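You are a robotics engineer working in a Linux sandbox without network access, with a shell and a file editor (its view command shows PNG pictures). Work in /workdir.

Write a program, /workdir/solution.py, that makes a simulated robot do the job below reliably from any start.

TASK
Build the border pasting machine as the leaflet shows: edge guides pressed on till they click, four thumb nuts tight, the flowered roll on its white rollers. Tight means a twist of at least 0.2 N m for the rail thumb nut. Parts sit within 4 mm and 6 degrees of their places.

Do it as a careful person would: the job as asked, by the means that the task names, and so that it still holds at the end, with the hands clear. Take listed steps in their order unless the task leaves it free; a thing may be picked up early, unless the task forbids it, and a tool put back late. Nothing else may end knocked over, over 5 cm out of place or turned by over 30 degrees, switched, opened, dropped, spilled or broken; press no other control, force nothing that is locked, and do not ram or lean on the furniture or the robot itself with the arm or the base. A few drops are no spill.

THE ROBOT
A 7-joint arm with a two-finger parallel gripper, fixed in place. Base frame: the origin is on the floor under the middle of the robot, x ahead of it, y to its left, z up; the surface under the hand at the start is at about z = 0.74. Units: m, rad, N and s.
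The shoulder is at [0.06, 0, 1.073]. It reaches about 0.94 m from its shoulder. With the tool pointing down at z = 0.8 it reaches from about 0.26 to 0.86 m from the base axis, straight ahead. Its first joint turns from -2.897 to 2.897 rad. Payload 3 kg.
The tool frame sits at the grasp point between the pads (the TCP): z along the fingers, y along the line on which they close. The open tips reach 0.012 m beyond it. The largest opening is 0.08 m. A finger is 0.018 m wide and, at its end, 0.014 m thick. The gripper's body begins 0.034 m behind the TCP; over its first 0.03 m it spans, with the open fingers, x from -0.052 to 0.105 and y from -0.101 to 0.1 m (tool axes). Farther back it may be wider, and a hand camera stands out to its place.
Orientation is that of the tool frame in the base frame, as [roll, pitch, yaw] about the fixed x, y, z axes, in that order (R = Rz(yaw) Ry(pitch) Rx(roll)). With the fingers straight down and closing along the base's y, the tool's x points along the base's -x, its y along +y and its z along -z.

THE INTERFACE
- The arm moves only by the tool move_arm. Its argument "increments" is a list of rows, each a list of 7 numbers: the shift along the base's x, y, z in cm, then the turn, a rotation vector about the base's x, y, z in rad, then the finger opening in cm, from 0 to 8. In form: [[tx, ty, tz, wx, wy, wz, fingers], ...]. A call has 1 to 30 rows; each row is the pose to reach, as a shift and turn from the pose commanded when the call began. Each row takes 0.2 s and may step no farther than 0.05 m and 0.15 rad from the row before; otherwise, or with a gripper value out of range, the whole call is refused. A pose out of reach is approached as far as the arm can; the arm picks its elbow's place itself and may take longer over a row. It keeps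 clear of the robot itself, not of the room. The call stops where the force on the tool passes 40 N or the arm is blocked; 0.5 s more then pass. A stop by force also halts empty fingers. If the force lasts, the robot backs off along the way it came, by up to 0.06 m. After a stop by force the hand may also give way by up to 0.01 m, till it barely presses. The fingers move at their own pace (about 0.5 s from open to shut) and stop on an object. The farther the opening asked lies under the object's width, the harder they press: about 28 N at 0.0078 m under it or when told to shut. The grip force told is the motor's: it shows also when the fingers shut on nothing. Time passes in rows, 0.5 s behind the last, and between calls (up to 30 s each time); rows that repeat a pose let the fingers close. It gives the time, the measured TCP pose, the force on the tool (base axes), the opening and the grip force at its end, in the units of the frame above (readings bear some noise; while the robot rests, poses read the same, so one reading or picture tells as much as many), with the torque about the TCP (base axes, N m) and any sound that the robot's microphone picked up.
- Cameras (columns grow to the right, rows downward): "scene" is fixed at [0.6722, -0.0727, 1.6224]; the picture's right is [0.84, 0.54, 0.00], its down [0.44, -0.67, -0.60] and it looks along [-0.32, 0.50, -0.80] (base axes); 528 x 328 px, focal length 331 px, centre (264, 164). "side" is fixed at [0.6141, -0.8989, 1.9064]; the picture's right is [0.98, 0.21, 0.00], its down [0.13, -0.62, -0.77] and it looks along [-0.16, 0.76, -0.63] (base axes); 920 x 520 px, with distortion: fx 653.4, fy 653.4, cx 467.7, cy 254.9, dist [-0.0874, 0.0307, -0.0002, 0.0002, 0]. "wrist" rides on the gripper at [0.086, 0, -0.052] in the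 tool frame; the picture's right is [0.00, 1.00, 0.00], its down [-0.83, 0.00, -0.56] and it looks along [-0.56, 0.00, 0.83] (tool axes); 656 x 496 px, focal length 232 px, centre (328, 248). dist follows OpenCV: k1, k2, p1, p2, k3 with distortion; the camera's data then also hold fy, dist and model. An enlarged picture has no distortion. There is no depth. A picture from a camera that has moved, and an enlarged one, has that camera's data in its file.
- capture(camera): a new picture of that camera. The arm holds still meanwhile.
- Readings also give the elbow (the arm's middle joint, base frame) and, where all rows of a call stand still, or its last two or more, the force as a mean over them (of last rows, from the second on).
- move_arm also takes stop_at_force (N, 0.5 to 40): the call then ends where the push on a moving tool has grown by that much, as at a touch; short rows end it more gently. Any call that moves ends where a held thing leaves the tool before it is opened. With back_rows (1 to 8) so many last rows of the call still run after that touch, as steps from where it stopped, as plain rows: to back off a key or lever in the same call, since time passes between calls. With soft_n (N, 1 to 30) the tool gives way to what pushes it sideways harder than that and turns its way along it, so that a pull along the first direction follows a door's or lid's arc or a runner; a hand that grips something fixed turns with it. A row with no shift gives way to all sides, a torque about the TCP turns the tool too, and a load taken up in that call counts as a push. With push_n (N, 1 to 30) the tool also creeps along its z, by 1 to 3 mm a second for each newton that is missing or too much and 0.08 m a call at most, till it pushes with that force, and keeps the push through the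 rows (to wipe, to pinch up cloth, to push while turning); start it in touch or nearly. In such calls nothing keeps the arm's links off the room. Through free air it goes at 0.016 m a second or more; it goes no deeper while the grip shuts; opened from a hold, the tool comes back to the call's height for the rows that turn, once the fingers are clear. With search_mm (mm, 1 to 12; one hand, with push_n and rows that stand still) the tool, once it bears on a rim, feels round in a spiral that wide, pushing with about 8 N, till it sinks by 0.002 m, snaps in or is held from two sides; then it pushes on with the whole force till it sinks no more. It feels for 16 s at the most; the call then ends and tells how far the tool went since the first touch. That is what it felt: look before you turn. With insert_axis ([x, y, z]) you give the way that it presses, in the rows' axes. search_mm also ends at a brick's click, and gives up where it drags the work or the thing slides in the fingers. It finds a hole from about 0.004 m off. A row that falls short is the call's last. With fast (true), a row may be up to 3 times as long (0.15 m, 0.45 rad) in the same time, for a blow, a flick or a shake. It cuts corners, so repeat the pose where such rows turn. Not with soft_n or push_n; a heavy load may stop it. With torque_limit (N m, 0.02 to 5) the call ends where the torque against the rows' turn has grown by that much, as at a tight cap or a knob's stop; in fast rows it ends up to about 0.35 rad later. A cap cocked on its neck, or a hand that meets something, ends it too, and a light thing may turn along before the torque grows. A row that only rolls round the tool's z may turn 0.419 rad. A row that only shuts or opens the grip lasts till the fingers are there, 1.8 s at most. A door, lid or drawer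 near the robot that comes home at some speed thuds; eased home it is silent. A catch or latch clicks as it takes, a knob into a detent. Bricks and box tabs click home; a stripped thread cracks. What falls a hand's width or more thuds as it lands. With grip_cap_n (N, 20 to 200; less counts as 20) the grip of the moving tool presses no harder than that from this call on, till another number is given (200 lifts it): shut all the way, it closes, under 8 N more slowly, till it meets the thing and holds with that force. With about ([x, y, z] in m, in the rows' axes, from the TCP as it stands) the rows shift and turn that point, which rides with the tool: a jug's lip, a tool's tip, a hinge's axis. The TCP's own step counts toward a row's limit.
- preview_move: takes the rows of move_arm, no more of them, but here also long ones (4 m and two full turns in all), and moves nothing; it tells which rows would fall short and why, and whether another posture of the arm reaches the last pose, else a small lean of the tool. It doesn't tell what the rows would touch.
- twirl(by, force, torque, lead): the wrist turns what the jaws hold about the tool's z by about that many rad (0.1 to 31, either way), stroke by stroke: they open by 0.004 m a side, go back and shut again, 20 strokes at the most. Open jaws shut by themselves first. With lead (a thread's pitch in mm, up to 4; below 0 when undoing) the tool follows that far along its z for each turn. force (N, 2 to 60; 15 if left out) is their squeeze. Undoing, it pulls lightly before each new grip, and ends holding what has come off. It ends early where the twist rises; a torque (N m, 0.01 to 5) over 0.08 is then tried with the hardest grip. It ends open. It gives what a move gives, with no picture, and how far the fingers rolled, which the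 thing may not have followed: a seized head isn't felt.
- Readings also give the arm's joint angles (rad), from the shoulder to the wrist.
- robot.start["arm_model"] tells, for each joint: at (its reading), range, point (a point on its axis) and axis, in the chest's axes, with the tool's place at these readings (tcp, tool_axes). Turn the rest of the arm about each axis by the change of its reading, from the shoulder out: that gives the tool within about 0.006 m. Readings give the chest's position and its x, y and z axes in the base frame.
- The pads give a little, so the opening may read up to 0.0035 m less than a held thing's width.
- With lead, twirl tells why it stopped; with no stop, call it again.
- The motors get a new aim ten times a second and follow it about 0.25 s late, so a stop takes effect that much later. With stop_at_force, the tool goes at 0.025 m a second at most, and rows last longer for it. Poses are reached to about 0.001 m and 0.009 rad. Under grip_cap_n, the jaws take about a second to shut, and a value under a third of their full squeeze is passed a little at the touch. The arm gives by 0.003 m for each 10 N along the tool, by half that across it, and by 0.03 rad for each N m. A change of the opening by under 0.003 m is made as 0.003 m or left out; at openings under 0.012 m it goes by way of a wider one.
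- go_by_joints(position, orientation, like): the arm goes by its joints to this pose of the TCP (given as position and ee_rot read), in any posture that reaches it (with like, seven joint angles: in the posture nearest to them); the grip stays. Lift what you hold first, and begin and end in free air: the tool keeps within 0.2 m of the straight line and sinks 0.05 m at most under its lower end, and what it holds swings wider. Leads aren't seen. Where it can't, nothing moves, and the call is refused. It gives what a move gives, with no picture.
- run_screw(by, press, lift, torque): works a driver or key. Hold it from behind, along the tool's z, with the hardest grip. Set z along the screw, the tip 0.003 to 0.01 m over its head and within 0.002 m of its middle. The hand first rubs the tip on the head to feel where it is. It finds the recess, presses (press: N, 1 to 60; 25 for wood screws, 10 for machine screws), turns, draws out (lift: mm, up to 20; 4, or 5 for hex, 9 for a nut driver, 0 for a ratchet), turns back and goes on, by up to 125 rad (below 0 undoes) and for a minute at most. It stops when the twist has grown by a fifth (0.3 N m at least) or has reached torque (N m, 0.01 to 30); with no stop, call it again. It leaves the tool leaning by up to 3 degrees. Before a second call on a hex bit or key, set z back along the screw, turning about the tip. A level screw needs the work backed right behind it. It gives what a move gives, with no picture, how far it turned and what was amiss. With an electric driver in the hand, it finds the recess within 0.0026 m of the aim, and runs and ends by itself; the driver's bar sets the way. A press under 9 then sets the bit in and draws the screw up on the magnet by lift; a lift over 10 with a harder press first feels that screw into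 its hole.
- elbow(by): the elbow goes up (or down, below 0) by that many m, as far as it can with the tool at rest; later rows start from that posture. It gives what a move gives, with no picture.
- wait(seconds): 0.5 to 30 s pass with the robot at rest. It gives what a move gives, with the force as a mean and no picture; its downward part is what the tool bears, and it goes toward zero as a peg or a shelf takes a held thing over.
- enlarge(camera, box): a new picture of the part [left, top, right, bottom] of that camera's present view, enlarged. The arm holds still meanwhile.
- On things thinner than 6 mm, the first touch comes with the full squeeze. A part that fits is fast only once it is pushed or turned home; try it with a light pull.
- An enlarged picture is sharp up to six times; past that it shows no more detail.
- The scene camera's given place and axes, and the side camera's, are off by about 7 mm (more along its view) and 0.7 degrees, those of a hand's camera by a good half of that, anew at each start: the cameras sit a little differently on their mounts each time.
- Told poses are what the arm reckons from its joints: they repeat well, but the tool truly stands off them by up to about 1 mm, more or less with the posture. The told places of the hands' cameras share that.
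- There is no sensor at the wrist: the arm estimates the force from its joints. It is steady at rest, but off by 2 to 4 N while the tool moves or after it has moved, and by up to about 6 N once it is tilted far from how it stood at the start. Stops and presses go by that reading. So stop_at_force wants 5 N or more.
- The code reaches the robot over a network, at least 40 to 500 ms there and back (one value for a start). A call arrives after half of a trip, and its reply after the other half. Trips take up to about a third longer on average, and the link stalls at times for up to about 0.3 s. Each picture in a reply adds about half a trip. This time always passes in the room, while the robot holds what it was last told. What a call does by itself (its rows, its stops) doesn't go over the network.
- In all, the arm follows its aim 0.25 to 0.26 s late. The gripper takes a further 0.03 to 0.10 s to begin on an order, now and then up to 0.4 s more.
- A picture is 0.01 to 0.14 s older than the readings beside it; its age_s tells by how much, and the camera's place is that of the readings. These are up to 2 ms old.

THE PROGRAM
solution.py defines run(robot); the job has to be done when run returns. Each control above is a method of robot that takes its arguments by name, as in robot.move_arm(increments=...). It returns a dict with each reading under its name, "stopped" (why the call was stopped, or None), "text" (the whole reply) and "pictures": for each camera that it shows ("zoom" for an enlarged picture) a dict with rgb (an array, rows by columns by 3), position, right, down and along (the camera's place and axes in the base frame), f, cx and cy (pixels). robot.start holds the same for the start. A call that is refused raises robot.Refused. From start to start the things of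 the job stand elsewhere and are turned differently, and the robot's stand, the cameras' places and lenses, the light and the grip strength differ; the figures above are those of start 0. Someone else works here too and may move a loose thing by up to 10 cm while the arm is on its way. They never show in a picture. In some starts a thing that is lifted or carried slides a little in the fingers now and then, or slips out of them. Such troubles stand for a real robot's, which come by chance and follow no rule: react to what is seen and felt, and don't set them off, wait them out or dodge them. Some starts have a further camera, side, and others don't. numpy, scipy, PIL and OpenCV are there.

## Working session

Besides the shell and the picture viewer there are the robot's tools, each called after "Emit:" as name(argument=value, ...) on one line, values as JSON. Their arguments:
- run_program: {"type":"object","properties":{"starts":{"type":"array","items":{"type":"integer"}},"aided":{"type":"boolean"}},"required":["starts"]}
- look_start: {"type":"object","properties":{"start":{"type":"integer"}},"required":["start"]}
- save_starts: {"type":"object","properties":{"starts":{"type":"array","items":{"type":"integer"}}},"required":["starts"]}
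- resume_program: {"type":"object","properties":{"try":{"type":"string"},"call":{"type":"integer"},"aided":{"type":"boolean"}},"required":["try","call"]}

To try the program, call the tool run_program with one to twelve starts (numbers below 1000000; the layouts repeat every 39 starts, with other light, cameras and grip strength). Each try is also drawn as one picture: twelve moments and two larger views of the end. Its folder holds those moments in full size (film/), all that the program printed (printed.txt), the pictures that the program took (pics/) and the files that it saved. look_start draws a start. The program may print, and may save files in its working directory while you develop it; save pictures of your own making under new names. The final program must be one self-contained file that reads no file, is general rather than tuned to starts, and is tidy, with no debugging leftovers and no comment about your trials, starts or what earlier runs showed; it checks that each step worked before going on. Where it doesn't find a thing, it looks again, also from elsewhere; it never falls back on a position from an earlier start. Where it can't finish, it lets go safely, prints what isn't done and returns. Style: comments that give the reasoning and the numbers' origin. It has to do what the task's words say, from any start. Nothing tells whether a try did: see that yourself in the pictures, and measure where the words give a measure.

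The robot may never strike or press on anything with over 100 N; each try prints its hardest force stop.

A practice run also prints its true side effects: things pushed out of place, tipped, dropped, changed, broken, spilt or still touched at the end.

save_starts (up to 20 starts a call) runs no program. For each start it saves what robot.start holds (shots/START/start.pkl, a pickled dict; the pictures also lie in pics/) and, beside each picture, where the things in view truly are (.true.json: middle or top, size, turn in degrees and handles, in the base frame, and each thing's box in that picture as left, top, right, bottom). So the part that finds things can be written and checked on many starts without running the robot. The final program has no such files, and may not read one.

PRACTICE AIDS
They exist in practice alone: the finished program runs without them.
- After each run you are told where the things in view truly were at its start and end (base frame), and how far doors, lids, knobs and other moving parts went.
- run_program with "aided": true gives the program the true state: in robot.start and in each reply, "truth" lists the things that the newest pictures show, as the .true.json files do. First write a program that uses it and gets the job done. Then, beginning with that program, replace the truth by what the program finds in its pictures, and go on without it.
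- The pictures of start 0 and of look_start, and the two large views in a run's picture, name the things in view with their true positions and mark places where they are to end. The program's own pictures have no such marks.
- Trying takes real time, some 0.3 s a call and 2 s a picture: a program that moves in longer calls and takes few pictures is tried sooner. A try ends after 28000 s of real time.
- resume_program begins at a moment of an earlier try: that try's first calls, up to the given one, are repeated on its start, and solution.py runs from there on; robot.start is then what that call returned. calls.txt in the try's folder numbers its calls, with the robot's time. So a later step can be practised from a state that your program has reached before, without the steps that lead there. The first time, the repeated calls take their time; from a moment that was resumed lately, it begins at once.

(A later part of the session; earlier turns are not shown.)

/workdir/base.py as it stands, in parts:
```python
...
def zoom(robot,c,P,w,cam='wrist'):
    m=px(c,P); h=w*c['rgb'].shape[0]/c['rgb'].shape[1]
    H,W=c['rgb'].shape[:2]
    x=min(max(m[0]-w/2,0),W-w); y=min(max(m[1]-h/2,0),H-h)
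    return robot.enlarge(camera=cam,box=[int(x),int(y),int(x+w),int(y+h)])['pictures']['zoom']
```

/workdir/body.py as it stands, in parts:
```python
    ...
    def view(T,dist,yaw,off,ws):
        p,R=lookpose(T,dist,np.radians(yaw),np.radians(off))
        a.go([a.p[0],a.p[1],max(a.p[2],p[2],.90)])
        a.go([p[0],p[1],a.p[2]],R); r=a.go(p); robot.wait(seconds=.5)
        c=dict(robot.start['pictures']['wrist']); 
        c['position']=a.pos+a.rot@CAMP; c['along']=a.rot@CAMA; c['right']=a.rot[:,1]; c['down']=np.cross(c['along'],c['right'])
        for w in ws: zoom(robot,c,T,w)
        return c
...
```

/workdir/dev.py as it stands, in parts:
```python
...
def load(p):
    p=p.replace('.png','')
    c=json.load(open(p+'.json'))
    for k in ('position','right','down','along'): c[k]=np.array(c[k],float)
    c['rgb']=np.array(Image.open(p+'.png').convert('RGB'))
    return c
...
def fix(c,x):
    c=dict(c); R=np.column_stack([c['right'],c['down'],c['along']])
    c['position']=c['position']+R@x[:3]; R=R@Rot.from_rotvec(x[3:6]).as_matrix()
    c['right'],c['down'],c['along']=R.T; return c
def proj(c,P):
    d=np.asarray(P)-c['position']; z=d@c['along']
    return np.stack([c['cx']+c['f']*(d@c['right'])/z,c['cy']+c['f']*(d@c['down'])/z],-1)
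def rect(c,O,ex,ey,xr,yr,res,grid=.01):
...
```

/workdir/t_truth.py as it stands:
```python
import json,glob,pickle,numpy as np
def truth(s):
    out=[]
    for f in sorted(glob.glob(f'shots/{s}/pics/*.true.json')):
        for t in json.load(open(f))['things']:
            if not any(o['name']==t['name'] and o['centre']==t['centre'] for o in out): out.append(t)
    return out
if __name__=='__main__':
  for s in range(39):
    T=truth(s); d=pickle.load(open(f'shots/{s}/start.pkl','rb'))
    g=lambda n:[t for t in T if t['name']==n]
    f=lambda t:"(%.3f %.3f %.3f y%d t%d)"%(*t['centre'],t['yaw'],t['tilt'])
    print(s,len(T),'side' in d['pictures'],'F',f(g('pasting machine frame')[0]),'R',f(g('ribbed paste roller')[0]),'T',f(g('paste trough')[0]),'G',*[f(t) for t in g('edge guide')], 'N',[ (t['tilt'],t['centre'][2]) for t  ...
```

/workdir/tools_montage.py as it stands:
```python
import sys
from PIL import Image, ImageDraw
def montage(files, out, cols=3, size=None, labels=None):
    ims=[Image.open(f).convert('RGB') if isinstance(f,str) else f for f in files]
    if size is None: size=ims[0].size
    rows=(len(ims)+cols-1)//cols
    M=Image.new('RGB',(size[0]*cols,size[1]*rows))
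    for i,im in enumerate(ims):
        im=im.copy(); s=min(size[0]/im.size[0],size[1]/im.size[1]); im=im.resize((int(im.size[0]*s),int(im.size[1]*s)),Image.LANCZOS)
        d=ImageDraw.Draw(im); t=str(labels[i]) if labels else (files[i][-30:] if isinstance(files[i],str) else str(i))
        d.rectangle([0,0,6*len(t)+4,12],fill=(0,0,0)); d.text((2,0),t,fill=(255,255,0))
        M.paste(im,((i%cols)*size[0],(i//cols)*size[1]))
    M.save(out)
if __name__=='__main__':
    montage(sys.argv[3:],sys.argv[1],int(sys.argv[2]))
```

```bash
cd /workdir; python3 - <<'EOF'
from dev import *
from tools_montage import *
import glob
fs=sorted(glob.glob('runs/006_start0/pics/*zoom.png')); print(fs)
w=[f for f in fs if Image.open(f).size[0]==656]; s=[f for f in fs if f not in w]
montage(w,'v/l1.png',3)
R=Rot.from_euler('xyz',[-2.543, 0.0, -2.995]).as_matrix()
a=rect(load(s[0]),[0.4506,0.2002,1.1508],R[:,0],-R[:,2],(-.12,.14),(-.03,.2),.0003)
R=Rot.from_euler('xyz',[3.141, -0.599, -1.424]).as_matrix()
b=rect(load(s[1]),[0.4498,0.2002,1.1504],R[:,1],-R[:,2],(-.13,.13),(-.03,.2),.0003)
montage([a,b],'v/l2.png',2)
EOF
```

```text
['runs/006_start0/pics/005_zoom.png', 'runs/006_start0/pics/008_zoom.png', 'runs/006_start0/pics/016_zoom.png', 'runs/006_start0/pics/022_zoom.png', 'runs/006_start0/pics/028_zoom.png', 'runs/006_start0/pics/034_zoom.png', 'runs/006_start0/pics/040_zoom.png', 'runs/006_start0/pics/046_zoom.png', 'runs/006_start0/pics/052_zoom.png', 'runs/006_start0/pics/058_zoom.png']
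```

View /workdir/v/l1.png

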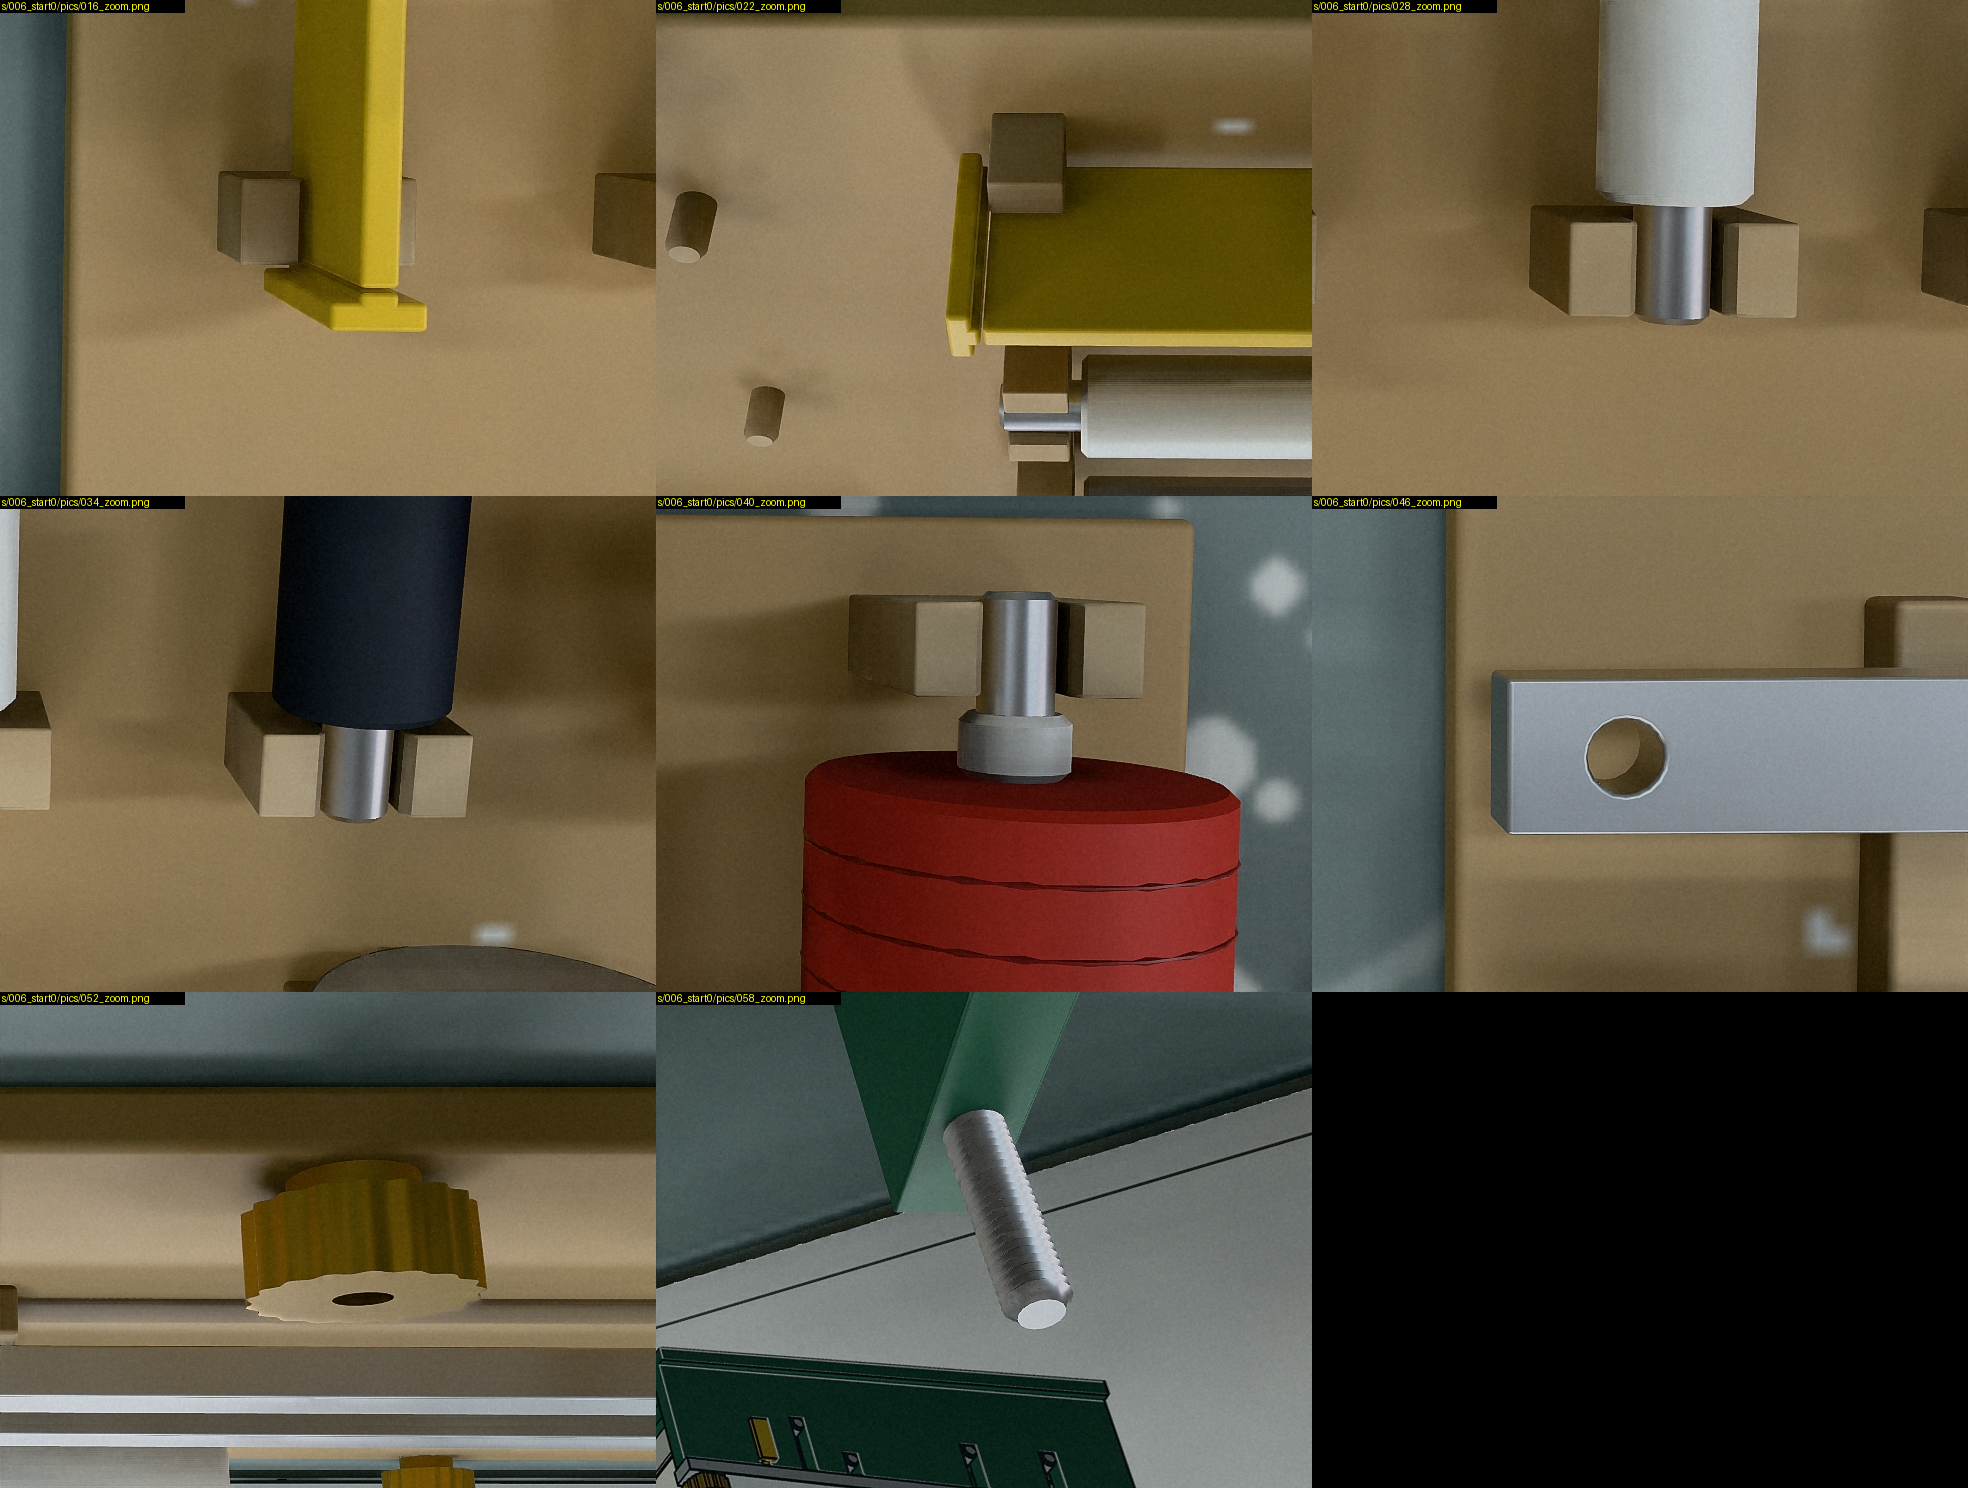

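View /workdir/v/l2.png

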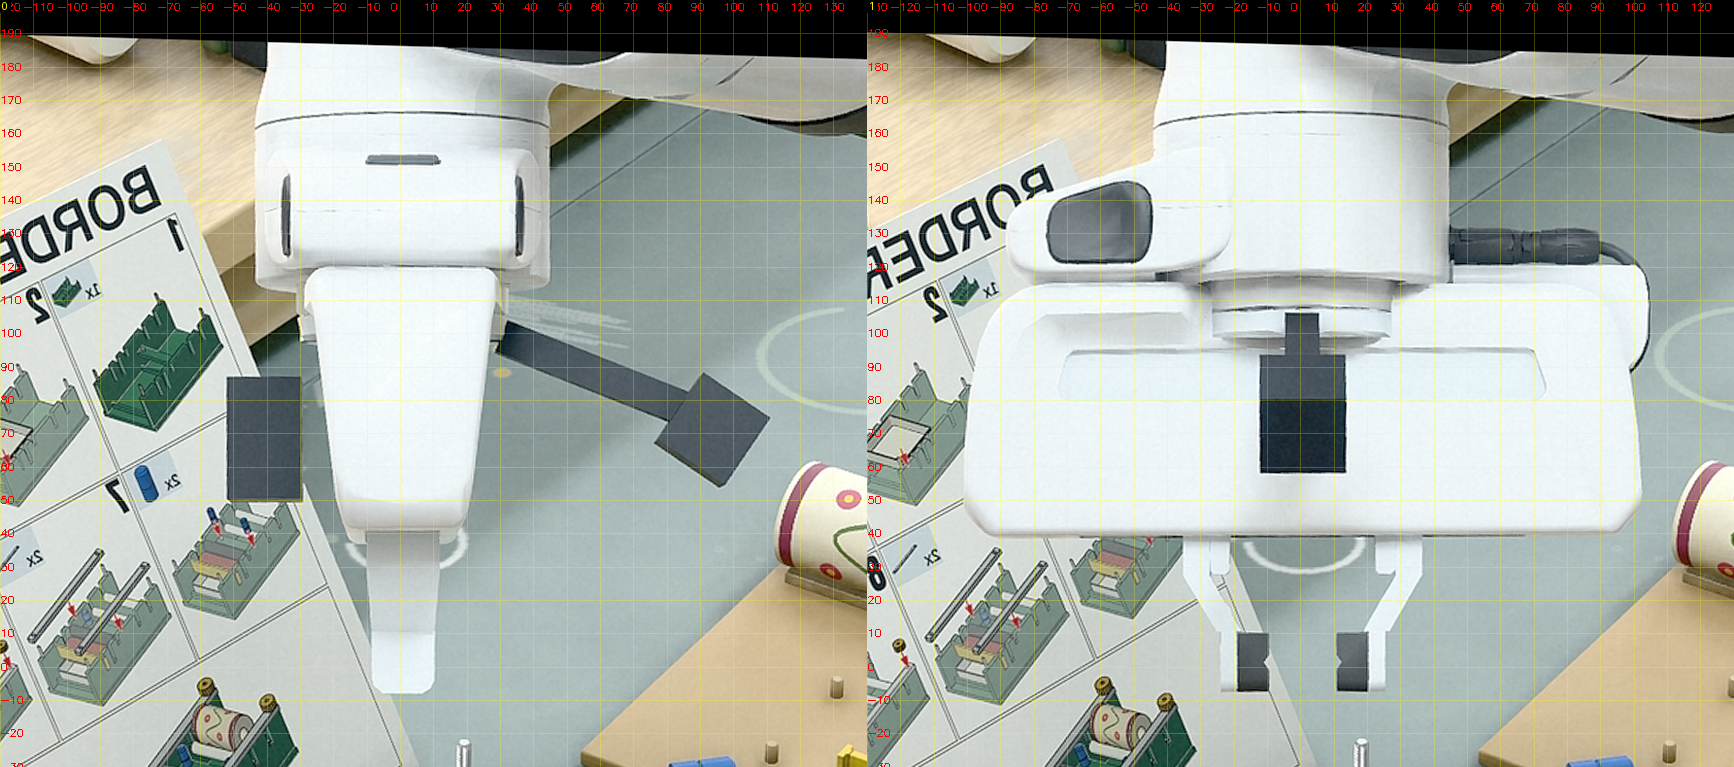

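```bash
cd /workdir
python3 - <<'EOF'
from dev import *
from tools_montage import montage
x=np.load('he0.npy'); L=lambda r,n:fix(load('runs/%s_start0/pics/%03d_zoom'%(r,n)),x)
y=np.radians(-48); ex=np.array([np.cos(y),np.sin(y),0]); ey=np.cross([0,0,1],ex)
O=np.array([.071,.657,.74])
a=rect(L('005',38),O+[0,0,.008],ex,ey,(-.15,.14),(-.10,.2),.0003)
y=np.radians(-42); ex=np.array([np.cos(y),np.sin(y),0]); ey=np.cross([0,0,1],ex)
b=rect(L('005',73),np.array([.4765,.246,.748]),ex,ey,(-.15,.15),(-.12,.18),.0003)
montage([a,b],'v/l1.png',2)
EOF
```

```text
(no output)
```

View /workdir/v/l1.png

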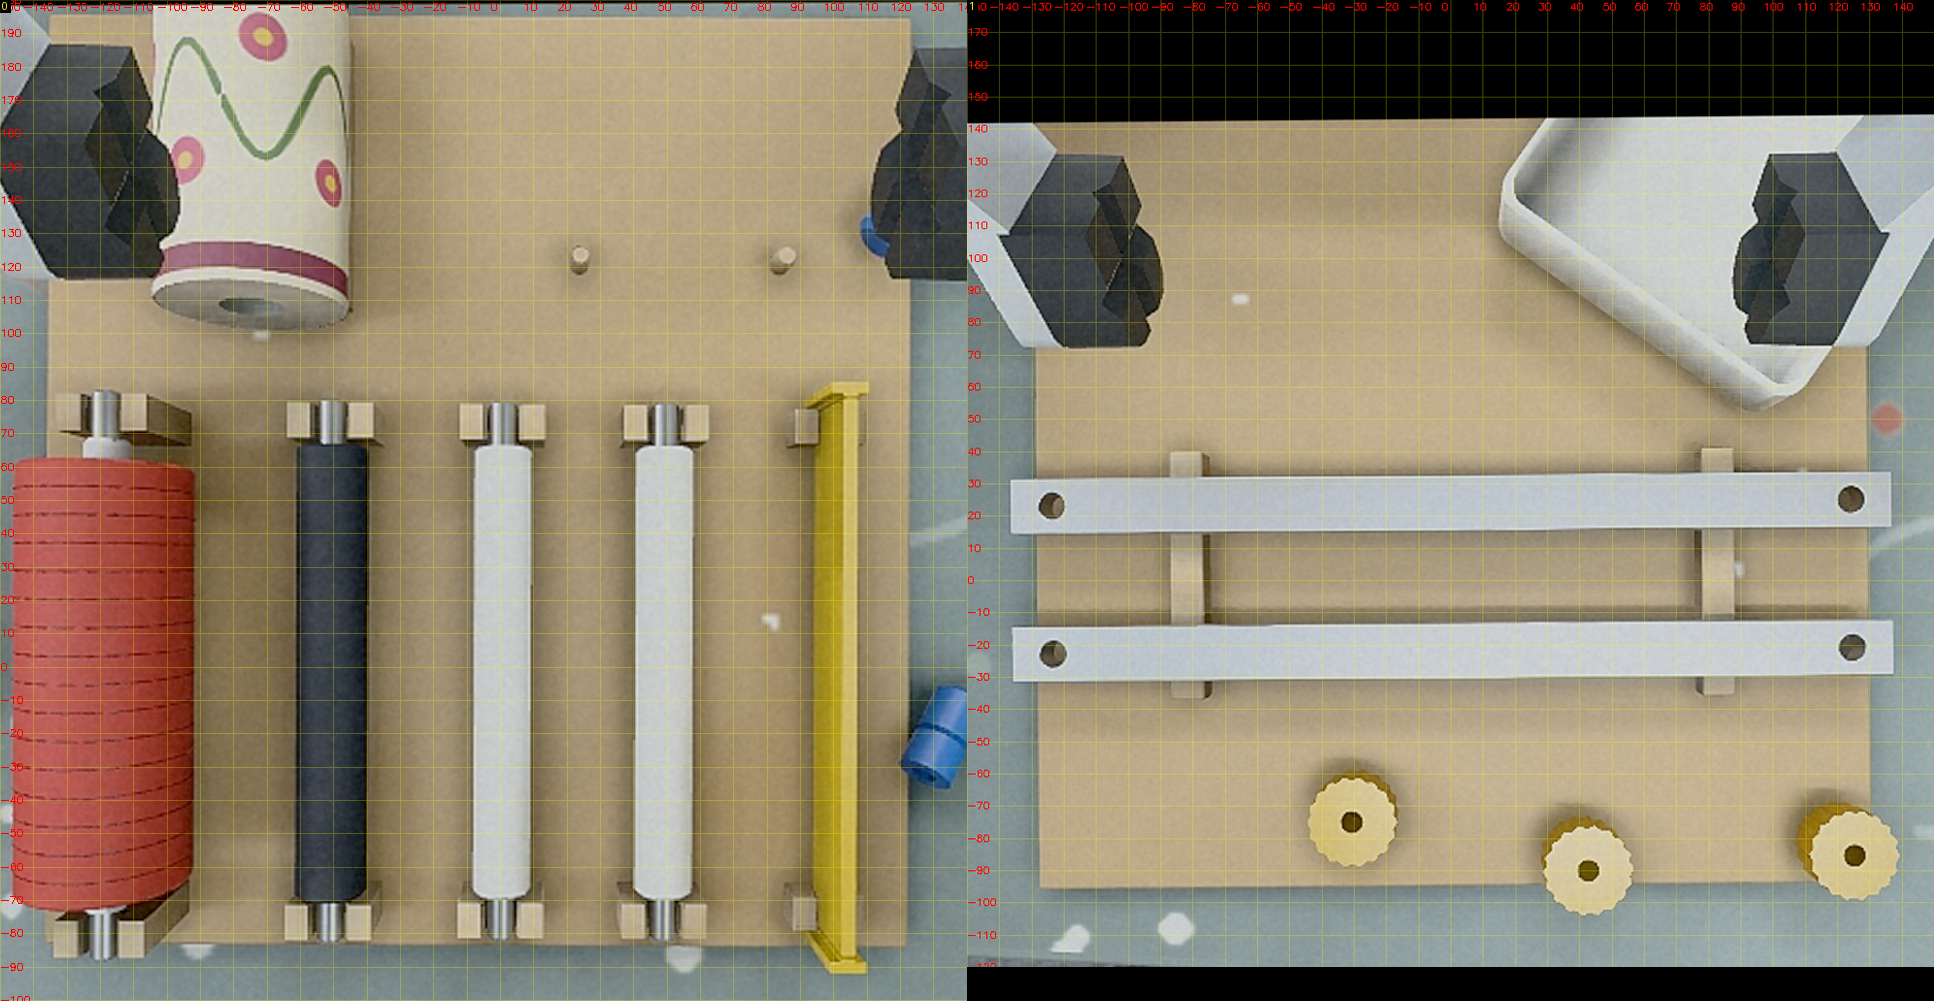

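```bash
mkdir -p /workdir/src && cd /workdir && cat > src/00_head.py <<'EOF'
"""Builds the border pasting machine in the order of its leaflet.

Lengths are in mm and angles in rad; they are converted where the robot is called.
A pose is a 4 x 4 matrix from a thing's own axes to the base frame.
"""
import itertools

import cv2
import numpy as np
from scipy import ndimage
from scipy.optimize import least_squares
from scipy.spatial import ConvexHull
from scipy.spatial.transform import Rotation

X, Y, Z = np.eye(3)
DEG = np.pi / 180


# ---------------------------------------------------------------- poses

def unit(v):
    v = np.asarray(v, float)
    return v / np.maximum(np.linalg.norm(v, axis=-1, keepdims=True), 1e-12)


def spin(rotvec):
    return Rotation.from_rotvec(np.asarray(rotvec, float)).as_matrix()


def pose(rot=None, at=(0, 0, 0)):
    out = np.eye(4)
    out[:3, 3] = at
    if rot is not None:
        out[:3, :3] = rot
    return out


def flat(x, y, z, yaw):
    return pose(spin(Z * yaw), (x, y, z))


def inv(t):
    return pose(t[:3, :3].T, -t[:3, :3].T @ t[:3, 3])


def apply(t, points):
    return np.asarray(points, float) @ t[:3, :3].T + t[:3, 3]


def shifted(t, by):
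    return pose(t[:3, :3], t[:3, 3] + by)


def nudged(t, step):
    """The pose after a shift step[:3] and a turn step[3:] about its own origin, in base axes."""
    return pose(spin(step[3:]) @ t[:3, :3], t[:3, 3] + step[:3])


def difference(a, b):
    """The step that takes pose b to pose a."""
    return np.r_[a[:3, 3] - b[:3, 3], Rotation.from_matrix(a[:3, :3] @ b[:3, :3].T).as_rotvec()]


def heading(v):
    return np.arctan2(v[1], v[0])


def toward(yaw):
    return np.array([np.cos(yaw), np.sin(yaw), 0.0])


def wrap(angle):
    return (angle + np.pi) % (2 * np.pi) - np.pi


def angle_between(a, b):
    return np.arccos(np.clip(unit(a) @ unit(b), -1, 1))


def swing(a, b):
    """The shortest turn that takes direction a to direction b."""
    axis = np.cross(a, b)
    if np.linalg.norm(axis) < 1e-9:
        axis = np.cross(a, X if abs(a[0]) < 0.9 else Y)
    return spin(unit(axis) * angle_between(a, b))
EOF
cat > src/10_shapes.py <<'EOF'


# ---------------------------------------------------------------- shapes

class Shape:
    """A rigid thing: the edges that pictures show of it, and convex solids that hide and block."""

    def __init__(self, spacing=2.0):
        self.spacing = spacing
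        self.edges = np.zeros((0, 4, 3))  # point, tangent and the normals of the two faces
        self.rods = []                    # cylinders, whose outline depends on the eye's place
        self.solids = []                  # corners and face planes

    def solid(self, corners):
        corners = np.asarray(corners, float)
        planes = ConvexHull(corners).equations
        _, first = np.unique(planes.round(3) + 0.0, axis=0, return_index=True)
        self.solids.append((corners, planes[first]))
        return self

    def block(self, xs, ys, zs):
        return self.solid(list(itertools.product(xs, ys, zs)))

    def stations(self, a, b):
        count = max(1, round(np.linalg.norm(b - a) / self.spacing))
        return a + np.outer((np.arange(count) + 0.5) / count, b - a)

    def add_edges(self, points, tangent, face_a, face_b):
        rows = np.stack(np.broadcast_arrays(points, tangent, face_a, face_b), axis=1)
        self.edges = np.concatenate([self.edges, rows])

    def line(self, a, b, face_a, face_b):
        a, b = np.asarray(a, float), np.asarray(b, float)
        self.add_edges(self.stations(a, b), unit(b - a), face_a, face_b)

    def prism(self, outline, ends, axes=(X, Y, Z), closed=True):
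        """Edges of an anticlockwise outline in the first two axes, drawn out along the third."""
        u, v, w = axes
        ring = np.array([p * u + q * v for p, q in outline])
        count = len(ring)
        steps = np.roll(ring, -1, axis=0) - ring
        normals = unit(np.cross(steps, np.cross(u, v)))
        for i in range(count if closed else count - 1):
            for end, side in zip(ends, (-w, w)):
                self.line(ring[i] + end * w, ring[i] + steps[i] + end * w, normals[i], side)
            if (closed or i) and normals[i] @ normals[i - 1] < 0.8:  # gentler bends show no edge
                self.line(ring[i] + ends[0] * w, ring[i] + ends[1] * w, normals[i - 1], normals[i])
        return self

    def box(self, xs, ys, zs):
        self.prism([(xs[0], ys[0]), (xs[1], ys[0]), (xs[1], ys[1]), (xs[0], ys[1])], zs)
        return self.block(xs, ys, zs)

    @staticmethod
    def spokes(axis, count):
        turns = np.arange(count) * 2 * np.pi / count
        first = np.cross(axis, Y)
        return np.outer(np.cos(turns), first) + np.outer(np.sin(turns), np.cross(axis, first))

    def circle(self, centre, axis, radius, face_a, face_b):
        """A round edge; its faces' normals are given as (outward, along the axis)."""
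        out = self.spokes(axis, max(16, round(2 * np.pi * radius / self.spacing)))
        self.add_edges(centre + radius * out, np.cross(axis, out),
                       face_a[0] * out + face_a[1] * axis, face_b[0] * out + face_b[1] * axis)
        return self

    def mouth(self, centre, facing, radius):
        return self.circle(np.asarray(centre, float), facing, radius, (0, 1), (0, 1))

    def turned(self, profile, axis=Z, at=(0, 0, 0)):
        """A convex body of revolution from its (radius, station) profile."""
        profile, at = np.asarray(profile, float), np.asarray(at, float)
        steps = np.diff(profile, axis=0)
        faces = [(0, -1), *unit(np.c_[steps[:, 1], -steps[:, 0]]), (0, 1)]
        for i, (radius, station) in enumerate(profile):
            self.circle(at + station * axis, axis, radius, faces[i], faces[i + 1])
            if i and radius == profile[i - 1, 0]:
                middles = self.stations(at + profile[i - 1, 1] * axis, at + station * axis)
                self.rods.append((middles, axis, radius))
        widest = profile[profile[:, 0] == profile[:, 0].max()]
        ends = [(widest[0, 0], (widest[0, 1] + profile[0, 1]) / 2),
                (widest[0, 0], (widest[-1, 1] + profile[-1, 1]) / 2)]
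        return self.solid(np.vstack([at + s * axis + r * self.spokes(axis, 16) for r, s in ends]))

    def outline(self, eye):
        """Points, tangents and outward directions (zero within the outline) of the edges that
        face an eye, all in the shape's own axes."""
        points, tangents, face_a, face_b = self.edges.transpose(1, 0, 2)
        front_a = ((eye - points) * face_a).sum(1) > 0
        front_b = ((eye - points) * face_b).sum(1) > 0
        outward = (face_a + face_b) * (front_a != front_b)[:, None]
        found = [np.stack([points, tangents, outward], axis=1)[front_a | front_b]]
        for middles, axis, radius in self.rods:
            across = eye - middles[0]
            across = across - axis * (across @ axis)
            if np.linalg.norm(across) > 1.2 * radius:
                for sign in (-1, 1):
                    out = spin(sign * axis * np.arccos(radius / np.linalg.norm(across))) @ unit(across)
                    found.append(np.stack(np.broadcast_arrays(middles + radius * out, axis, out), 1))
        return np.concatenate(found).transpose(1, 0, 2)

    def hides(self, eye, points, grow):
        """Which points lie behind the solids, grown by so much, as seen from the eye."""
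        hidden = np.zeros(len(points), bool)
        rays = points - eye
        for _, planes in self.solids:
            room = grow - planes[:, :3] @ eye - planes[:, 3]
            rate = rays @ planes[:, :3].T
            cut = room / np.where(np.abs(rate) < 1e-9, 1e-9, rate)
            enter = np.where(rate < 0, cut, 0).max(1)
            hidden |= enter < np.where(rate < 0, 1, cut).min(1).clip(max=1)
        return hidden


def rounded(half_x, half_y, radius):
    """Anticlockwise outline of a rectangle with round corners."""
    return [((half_x - radius) * sx + radius * np.cos(a), (half_y - radius) * sy + radius * np.sin(a))
            for k, (sx, sy) in enumerate([(1, 1), (-1, 1), (-1, -1), (1, -1)])
            for a in (k + np.linspace(0, 1, 5)) * np.pi / 2]
EOF
cat > src/20_vision.py <<'EOF'


# ---------------------------------------------------------------- pictures

class View:
    """A picture with its camera's pose (x right, y down, z along the view)."""

    def __init__(self, picture, mount=np.eye(4), balance=(1, 1, 1)):
        axes = np.column_stack([picture['right'], picture['down'], picture['along']])
        self.told = pose(Rotation.from_matrix(axes).as_matrix(), np.asarray(picture['position']) * 1000)
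        self.camera = self.told @ mount
        self.f, self.centre = picture['f'], np.array([picture['cx'], picture['cy']])
        self.rgb = cv2.GaussianBlur(picture['rgb'].astype(np.float32), (0, 0), 0.8)
        self.rgb *= np.float32(balance)
        self.size = np.array(self.rgb.shape[1::-1])
        self.screens = []  # (shape, pose) of the hand, which hides what lies behind it
        self.maps = {}

    @property
    def eye(self):
        return self.camera[:3, 3]

    def depth(self, points):
        return (points - self.eye) @ self.camera[:3, 2]

    def project(self, points):
        local = apply(inv(self.camera), points)
        return self.centre + self.f * local[..., :2] / np.maximum(local[..., 2:], 1.0)

    def shows(self, points, border=0):
        pixels = self.project(points)
        return np.all((pixels > border) & (pixels < self.size - border), axis=-1)

    def ray(self, pixels):
        pixels = (np.asarray(pixels, float) - self.centre) / self.f
        return unit(np.concatenate([pixels, np.ones_like(pixels[..., :1])], -1) @ self.camera[:3, :3].T)

    def at_height(self, pixels, z):
        rays = self.ray(pixels)
        return self.eye + rays * (z - self.eye[2]) / np.minimum(rays[..., 2:], -1e-3)

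    @staticmethod
    def sample(image, pixels, outside=0):
        grid = (pixels - 0.5).astype(np.float32)  # a pixel's middle lies at its index plus a half
        return cv2.remap(image, grid[..., 0], grid[..., 1], cv2.INTER_LINEAR,
                         borderValue=(outside,) * 3)

    def likeness(self, colour):
        if colour not in self.maps:
            self.maps[colour] = colour_likeness(self.rgb, colour)
        return self.maps[colour]


class Edges:
    """The edges of a posed shape in one view, with the picture's contrast across each of them."""

    STEPS = np.arange(-14, 15)

    def __init__(self, view, shape, colour, where, reach, others):
        eye = apply(inv(where), view.eye)
        points, tangents, outward = shape.outline(eye)
        world = apply(where, points)
        tangents, outward = tangents @ where[:3, :3].T, outward @ where[:3, :3].T
        pixels = view.project(world)
        along = (view.project(world + 0.1 * tangents) - pixels) * 10
        # One sample in every five pixels: closer ones tell nothing new.
        walked = np.cumsum(np.minimum(np.linalg.norm(along, axis=1) * shape.spacing / 5, 1))
        keep = np.flatnonzero((np.diff(walked // 1, prepend=-1) > 0) & view.shows(world, 4))
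        keep = keep[~shape.hides(eye, points[keep], -0.2)]
        for other, its_pose in [*view.screens, *others]:
            back = inv(its_pose)
            keep = keep[~other.hides(apply(back, view.eye), apply(back, world[keep]), 0.3)]
        self.count = len(keep)
        if not self.count:
            return
        self.world, pixels, along = world[keep], pixels[keep], unit(along[keep])
        across = along[:, ::-1] * (1, -1)
        # Pixels moved across the edge for each mm that the point moves along the base axes.
        pull = np.stack([((view.project(self.world + 0.1 * axis) - pixels) * across).sum(1) * 10
                         for axis in (X, Y, Z)], axis=1)
        side = (pull * outward[keep]).sum(1)
        flip = np.where(side < 0, -1, 1)[:, None]
        across, self.pull = across * flip, pull * flip
        self.rim = np.abs(side) > 1e-6
        self.scale = np.linalg.norm(self.pull, axis=1)
        self.pixels, self.across = pixels, across
        self.stride = np.maximum(self.scale * reach / 12, 0.5)
        offsets = self.stride[:, None] * self.STEPS
        track = pixels[:, None] + offsets[..., None] * across[:, None]
        track = np.clip(track, 2.5, view.size - 2.5)
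        profile = sum(view.sample(view.rgb, track + k * along[:, None]) for k in (-1.5, 0, 1.5)) / 3
        self.contrast = np.linalg.norm(np.gradient(profile, axis=1), axis=2)
        self.contrast /= np.minimum(self.stride, 1.5)[:, None]
        self.strength = self.contrast ** 2 / (1 + self.contrast / 12)  # keen edges mustn't outshout
        # An outline has the thing's colour on its inner side, and seldom on its outer side.
        gap = (np.maximum(self.stride, 3)[:, None] * across)[:, None]
        self.inner, outer = (view.sample(view.likeness(colour), track + k * gap) for k in (-1, 1))
        self.strength *= np.where(self.rim[:, None], (0.1 + self.inner) * (1.3 - outer), 0.6)

    def match(self, moved, spread):
        """Offsets (px) and weights of the edges near where the samples now lie."""
        offsets = self.stride[:, None] * self.STEPS
        width = np.maximum(spread * self.scale, 1.2)
        near = np.exp(-0.5 * ((offsets - moved[:, None]) / width[:, None]) ** 2)
        peak = self.strength >= ndimage.maximum_filter1d(self.strength, 3, axis=1)
        best = np.clip((self.strength * peak * near).argmax(1), 1, len(self.STEPS) - 2)
        rows = np.arange(self.count)
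        left, top, right = (self.contrast[rows, best + k] for k in (-1, 0, 1))
        vertex = np.clip(0.5 * (right - left) / np.maximum(2 * top - left - right, 1e-3), -1, 1)
        found = (self.strength * peak * near)[rows, best]
        return offsets[rows, best] + vertex * self.stride, found / (found + 4), width


def fit(shape, colour, where, views, reach=4.0, shift=30.0, turn=1.0, others=(), prior=None):
    """The pose at which the shape's edges lie on the pictures' edges, and how well they do (0..1).

    The search narrows from `reach` mm. `shift` and `turn` tell how far, along and about the base
    axes, the pose is believed to lie from `prior` (from `where` if there is none)."""
    prior = where if prior is None else prior
    belief = np.diag(1 / np.r_[np.ones(3) * shift, np.ones(3) * turn] ** 2)
    for span in [reach * k for k in (1, 0.7, 0.45, 0.25) if reach * k > 1] + [1.0, 0.6]:
        seen = [e for e in (Edges(v, shape, colour, where, span, others) for v in views) if e.count]
        if not seen:
            return where, 0.0
        slopes = [np.c_[e.pull, np.cross(e.world - where[:3, 3], e.pull)] for e in seen]
        step, stray = np.zeros(6), difference(where, prior)
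        for spread in span * np.array([0.7, 0.5, 0.35, 0.25]):
            normal, push = belief.copy(), -belief @ stray
            for edges, slope in zip(seen, slopes):
                offset, weight, width = edges.match(slope @ step, spread)
                weight = weight / (width ** 2 + (offset - slope @ step) ** 2)
                normal += slope.T @ (slope * weight[:, None])
                push += slope.T @ (offset * weight)
            step = np.linalg.solve(normal, push)
        where = nudged(where, step)
    hits = []
    for edges, slope in zip(seen, slopes):
        offset, weight, width = edges.match(slope @ step, 0.35)
        hits.append(weight * (np.abs(offset - slope @ step) < width))
    return where, float(np.concatenate(hits).mean())
EOF
cat > t_col.py <<'EOF'
from dev import *
from t_truth import truth
import colorsys
out={}
for s in range(39):
    T=truth(s); c=load(f'shots/{s}/pics/000_wrist'); im=cv2.GaussianBlur(c['rgb'].astype(np.float32),(0,0),.8)
    def col(P):
        uv=proj(c,np.array(P)); ok=(uv[:,0]>2)&(uv[:,0]<653)&(uv[:,1]>2)&(uv[:,1]<315)
        if ok.sum()<len(uv)/2: return np.full(3,np.nan)
        return np.median(im[uv[ok,1].astype(int),uv[ok,0].astype(int)],0)
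    row={}
    F=[t for t in T if t['name']=='pasting machine frame'][0]
    g=np.mgrid[-.25:.25:.01,-.25:.25:.01].reshape(2,-1).T
    P=np.c_[g+F['centre'][:2],np.full(len(g),.74)]; uv=proj(c,P); ok=(uv[:,0]>2)&(uv[:,0]<653)&(uv[:,1]>2)&(uv[:,1]<315)
    px=im[uv[ok,1].astype(int),uv[ok,0].astype(int)]; m=(px[:,1]>px[:,0]*1.03)&(px[:,1]<px[:,0]*1.5)&(px[:,2]>px[:,1]*.85)
    row['table']=np.median(px[m],0); m=(px[:,1]>px[:,0]*1.7); row['frame']=np.median(px[m],0)
    row['hand']=np.median(im[-8:,200:450].reshape(-1,3),0)
    for t in T:
        n=t['name'].split()[0]
        if n in('ribbed','press','idler','flowered','paste'):
            y=np.radians(t['yaw']+90); d=np.array([np.cos(y),np.sin(y),0])
            row[n]=col([np.array(t['centre'])+d*k for k in np.linspace(-.03,.03,13)])
            if n=='press': row['board']=col([np.array(t['centre'])+d*k+np.array([d[1],-d[0],0])*.07-[0,0,.016] for k in np.linspace(.09,.11,13)])
    out[s]=row
    print(s,*['%s %s'%(k[:3],'/'.join('%d'%x for x in np.nan_to_num(v))) for k,v in row.items()])
EOF
python3 t_col.py
```

```text
0 tab 95/113/112 fra 37/81/63 han 153/157/162 rib 135/37/29 pre 20/27/34 boa 163/141/102 idl 197/201/198 flo 204/203/183 pas 0/0/0
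1 tab 122/137/132 fra 25/74/49 han 103/93/78 rib 0/0/0 pre 12/9/11 boa 188/156/108 idl 203/197/185 flo 0/0/0 pas 0/0/0
2 tab 132/149/139 fra 33/70/46 han 181/177/169 rib 215/70/51 pre 35/34/35 boa 170/139/87 idl 254/254/254 flo 247/245/223 pas 0/0/0
3 tab 126/150/144 fra 37/88/61 han 165/174/169 rib 148/46/31 pre 24/28/29 boa 194/173/125 idl 212/224/214 flo 210/220/192 pas 0/0/0
4 tab 109/125/117 fra 30/74/48 han 157/160/154 rib 0/0/0 pre 0/0/0 boa 0/0/0 idl 0/0/0 flo 0/0/0 pas 245/249/237
5 tab 107/118/106 fra 20/60/31 han 142/139/128 rib 0/0/0 pre 0/0/0 boa 0/0/0 idl 0/0/0 flo 0/0/0 pas 233/230/211
6 tab 101/121/114 fra 27/72/51 han 128/134/130 rib 143/47/32 pre 32/34/33 boa 145/128/85 idl 207/215/207 flo 201/201/181 pas 0/0/0
7 tab 125/140/133 fra 41/89/63 han 189/188/183 rib 167/50/34 pre 37/39/40 boa 196/164/115 idl 246/245/236 flo 242/225/205 pas 0/0/0
8 tab 96/108/102 fra 17/66/41 han 169/169/162 rib 0/0/0 pre 0/0/0 boa 0/0/0 idl 0/0/0 flo 0/0/0 pas 244/249/240
9 tab 110/132/128 fra 20/70/42 han 133/129/116 rib 0/0/0 pre 0/0/0 boa 0/0/0 idl 0/0/0 flo 0/0/0 pas 221/242/240
10 tab 132/140/122 fra 46/97/54 han 143/128/104 rib 0/0/0 pre 0/0/0 boa 209/162/97 idl 184/151/91 flo 0/0/0 pas 0/0/0
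11 tab 119/126/109 fra 29/72/38 han 180/168/153 rib 0/0/0 pre 0/0/0 boa 173/133/80 idl 0/0/0 flo 0/0/0 pas 0/0/0
12 tab 114/127/122 fra 34/84/57 han 164/159/155 rib 0/0/0 pre 0/0/0 boa 0/0/0 idl 0/0/0 flo 0/0/0 pas 254/254/249
13 tab 118/135/126 fra 37/86/57 han 159/157/147 rib 179/56/37 pre 34/40/40 boa 191/162/108 idl 250/254/243 flo 201/206/165 pas 0/0/0
14 tab 100/115/109 fra 18/56/34 han 180/179/173 rib 152/45/30 pre 27/28/30 boa 138/115/72 idl 221/222/211 flo 203/199/170 pas 0/0/0
15 tab 124/148/146 fra 37/88/67 han 153/157/153 rib 155/40/30 pre 24/30/37 boa 210/186/138 idl 220/222/210 flo 229/221/202 pas 253/254/253
16 tab 111/117/101 fra 22/59/27 han 217/195/173 rib 0/0/0 pre 0/0/0 boa 0/0/0 idl 0/0/0 flo 0/0/0 pas 252/238/212
17 tab 123/139/128 fra 31/79/49 han 165/157/136 rib 0/0/0 pre 0/0/0 boa 0/0/0 idl 0/0/0 flo 0/0/0 pas 0/0/0
18 tab 135/151/138 fra 25/79/44 han 170/167/154 rib 0/0/0 pre 0/0/0 boa 0/0/0 idl 0/0/0 flo 0/0/0 pas 254/254/254
19 tab 127/142/132 fra 29/75/47 han 181/180/172 rib 168/51/33 pre 37/39/40 boa 192/159/107 idl 237/236/223 flo 239/231/199 pas 0/0/0
20 tab 98/107/99 fra 30/67/44 han 167/162/155 rib 174/53/38 pre 34/34/36 boa 164/133/87 idl 218/213/200 flo 220/207/179 pas 0/0/0
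21 tab 107/120/114 fra 22/64/40 han 162/159/151 rib 0/0/0 pre 0/0/0 boa 0/0/0 idl 0/0/0 flo 0/0/0 pas 231/230/221
22 tab 106/125/120 fra 41/87/65 han 162/169/168 rib 0/0/0 pre 0/0/0 boa 0/0/0 idl 0/0/0 flo 0/0/0 pas 217/223/218
23 tab 115/137/124 fra 41/93/58 han 182/185/170 rib 203/69/46 pre 43/47/43 boa 199/172/112 idl 254/254/254 flo 250/251/228 pas 0/0/0
24 tab 102/114/110 fra 30/74/49 han 167/168/174 rib 0/0/0 pre 0/0/0 boa 147/118/76 idl 185/186/179 flo 185/178/150 pas 0/0/0
25 tab 121/134/128 fra 24/73/45 han 180/178/172 rib 0/0/0 pre 0/0/0 boa 0/0/0 idl 0/0/0 flo 0/0/0 pas 0/0/0
26 tab 110/126/118 fra 25/71/45 han 193/194/191 rib 0/0/0 pre 0/0/0 boa 154/128/82 idl 0/0/0 flo 0/0/0 pas 0/0/0
27 tab 141/155/142 fra 33/87/51 han 155/140/118 rib 0/0/0 pre 0/0/0 boa 0/0/0 idl 0/0/0 flo 0/0/0 pas 254/254/254
28 tab 101/114/106 fra 28/72/45 han 150/150/142 rib 0/0/0 pre 0/0/0 boa 0/0/0 idl 0/0/0 flo 0/0/0 pas 230/230/218
29 tab 105/115/103 fra 39/81/50 han 203/192/179 rib 147/40/20 pre 26/25/21 boa 168/134/84 idl 224/216/195 flo 229/201/172 pas 0/0/0
30 tab 120/133/118 fra 24/69/36 han 185/174/138 rib 0/0/0 pre 0/0/0 boa 0/0/0 idl 0/0/0 flo 0/0/0 pas 254/254/232
31 tab 108/129/124 fra 26/72/45 han 123/125/111 rib 0/0/0 pre 0/0/0 boa 0/0/0 idl 0/0/0 flo 0/0/0 pas 0/0/0
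32 tab 116/132/121 fra 38/86/58 han 161/161/151 rib 170/50/32 pre 33/36/37 boa 191/161/107 idl 248/251/238 flo 222/223/184 pas 0/0/0
33 tab 115/135/131 fra 21/72/46 han 162/165/162 rib 0/0/0 pre 0/0/0 boa 0/0/0 idl 0/0/0 flo 0/0/0 pas 0/0/0
34 tab 132/147/144 fra 37/88/64 han 216/209/208 rib 0/0/0 pre 0/0/0 boa 0/0/0 idl 0/0/0 flo 0/0/0 pas 254/254/254
35 tab 102/117/112 fra 27/70/47 han 163/164/161 rib 0/0/0 pre 0/0/0 boa 0/0/0 idl 0/0/0 flo 0/0/0 pas 0/0/0
36 tab 138/151/134 fra 20/66/31 han 211/204/184 rib 0/0/0 pre 0/0/0 boa 0/0/0 idl 0/0/0 flo 0/0/0 pas 254/254/236
37 tab 119/136/133 fra 54/110/80 han 239/233/228 rib 225/94/82 pre 73/56/24 boa 184/155/109 idl 136/117/85 flo 249/231/217 pas 0/0/0
38 tab 141/158/142 fra 36/83/50 han 218/216/205 rib 0/0/0 pre 0/0/0 boa 0/0/0 idl 0/0/0 flo 0/0/0 pas 254/254/237
```

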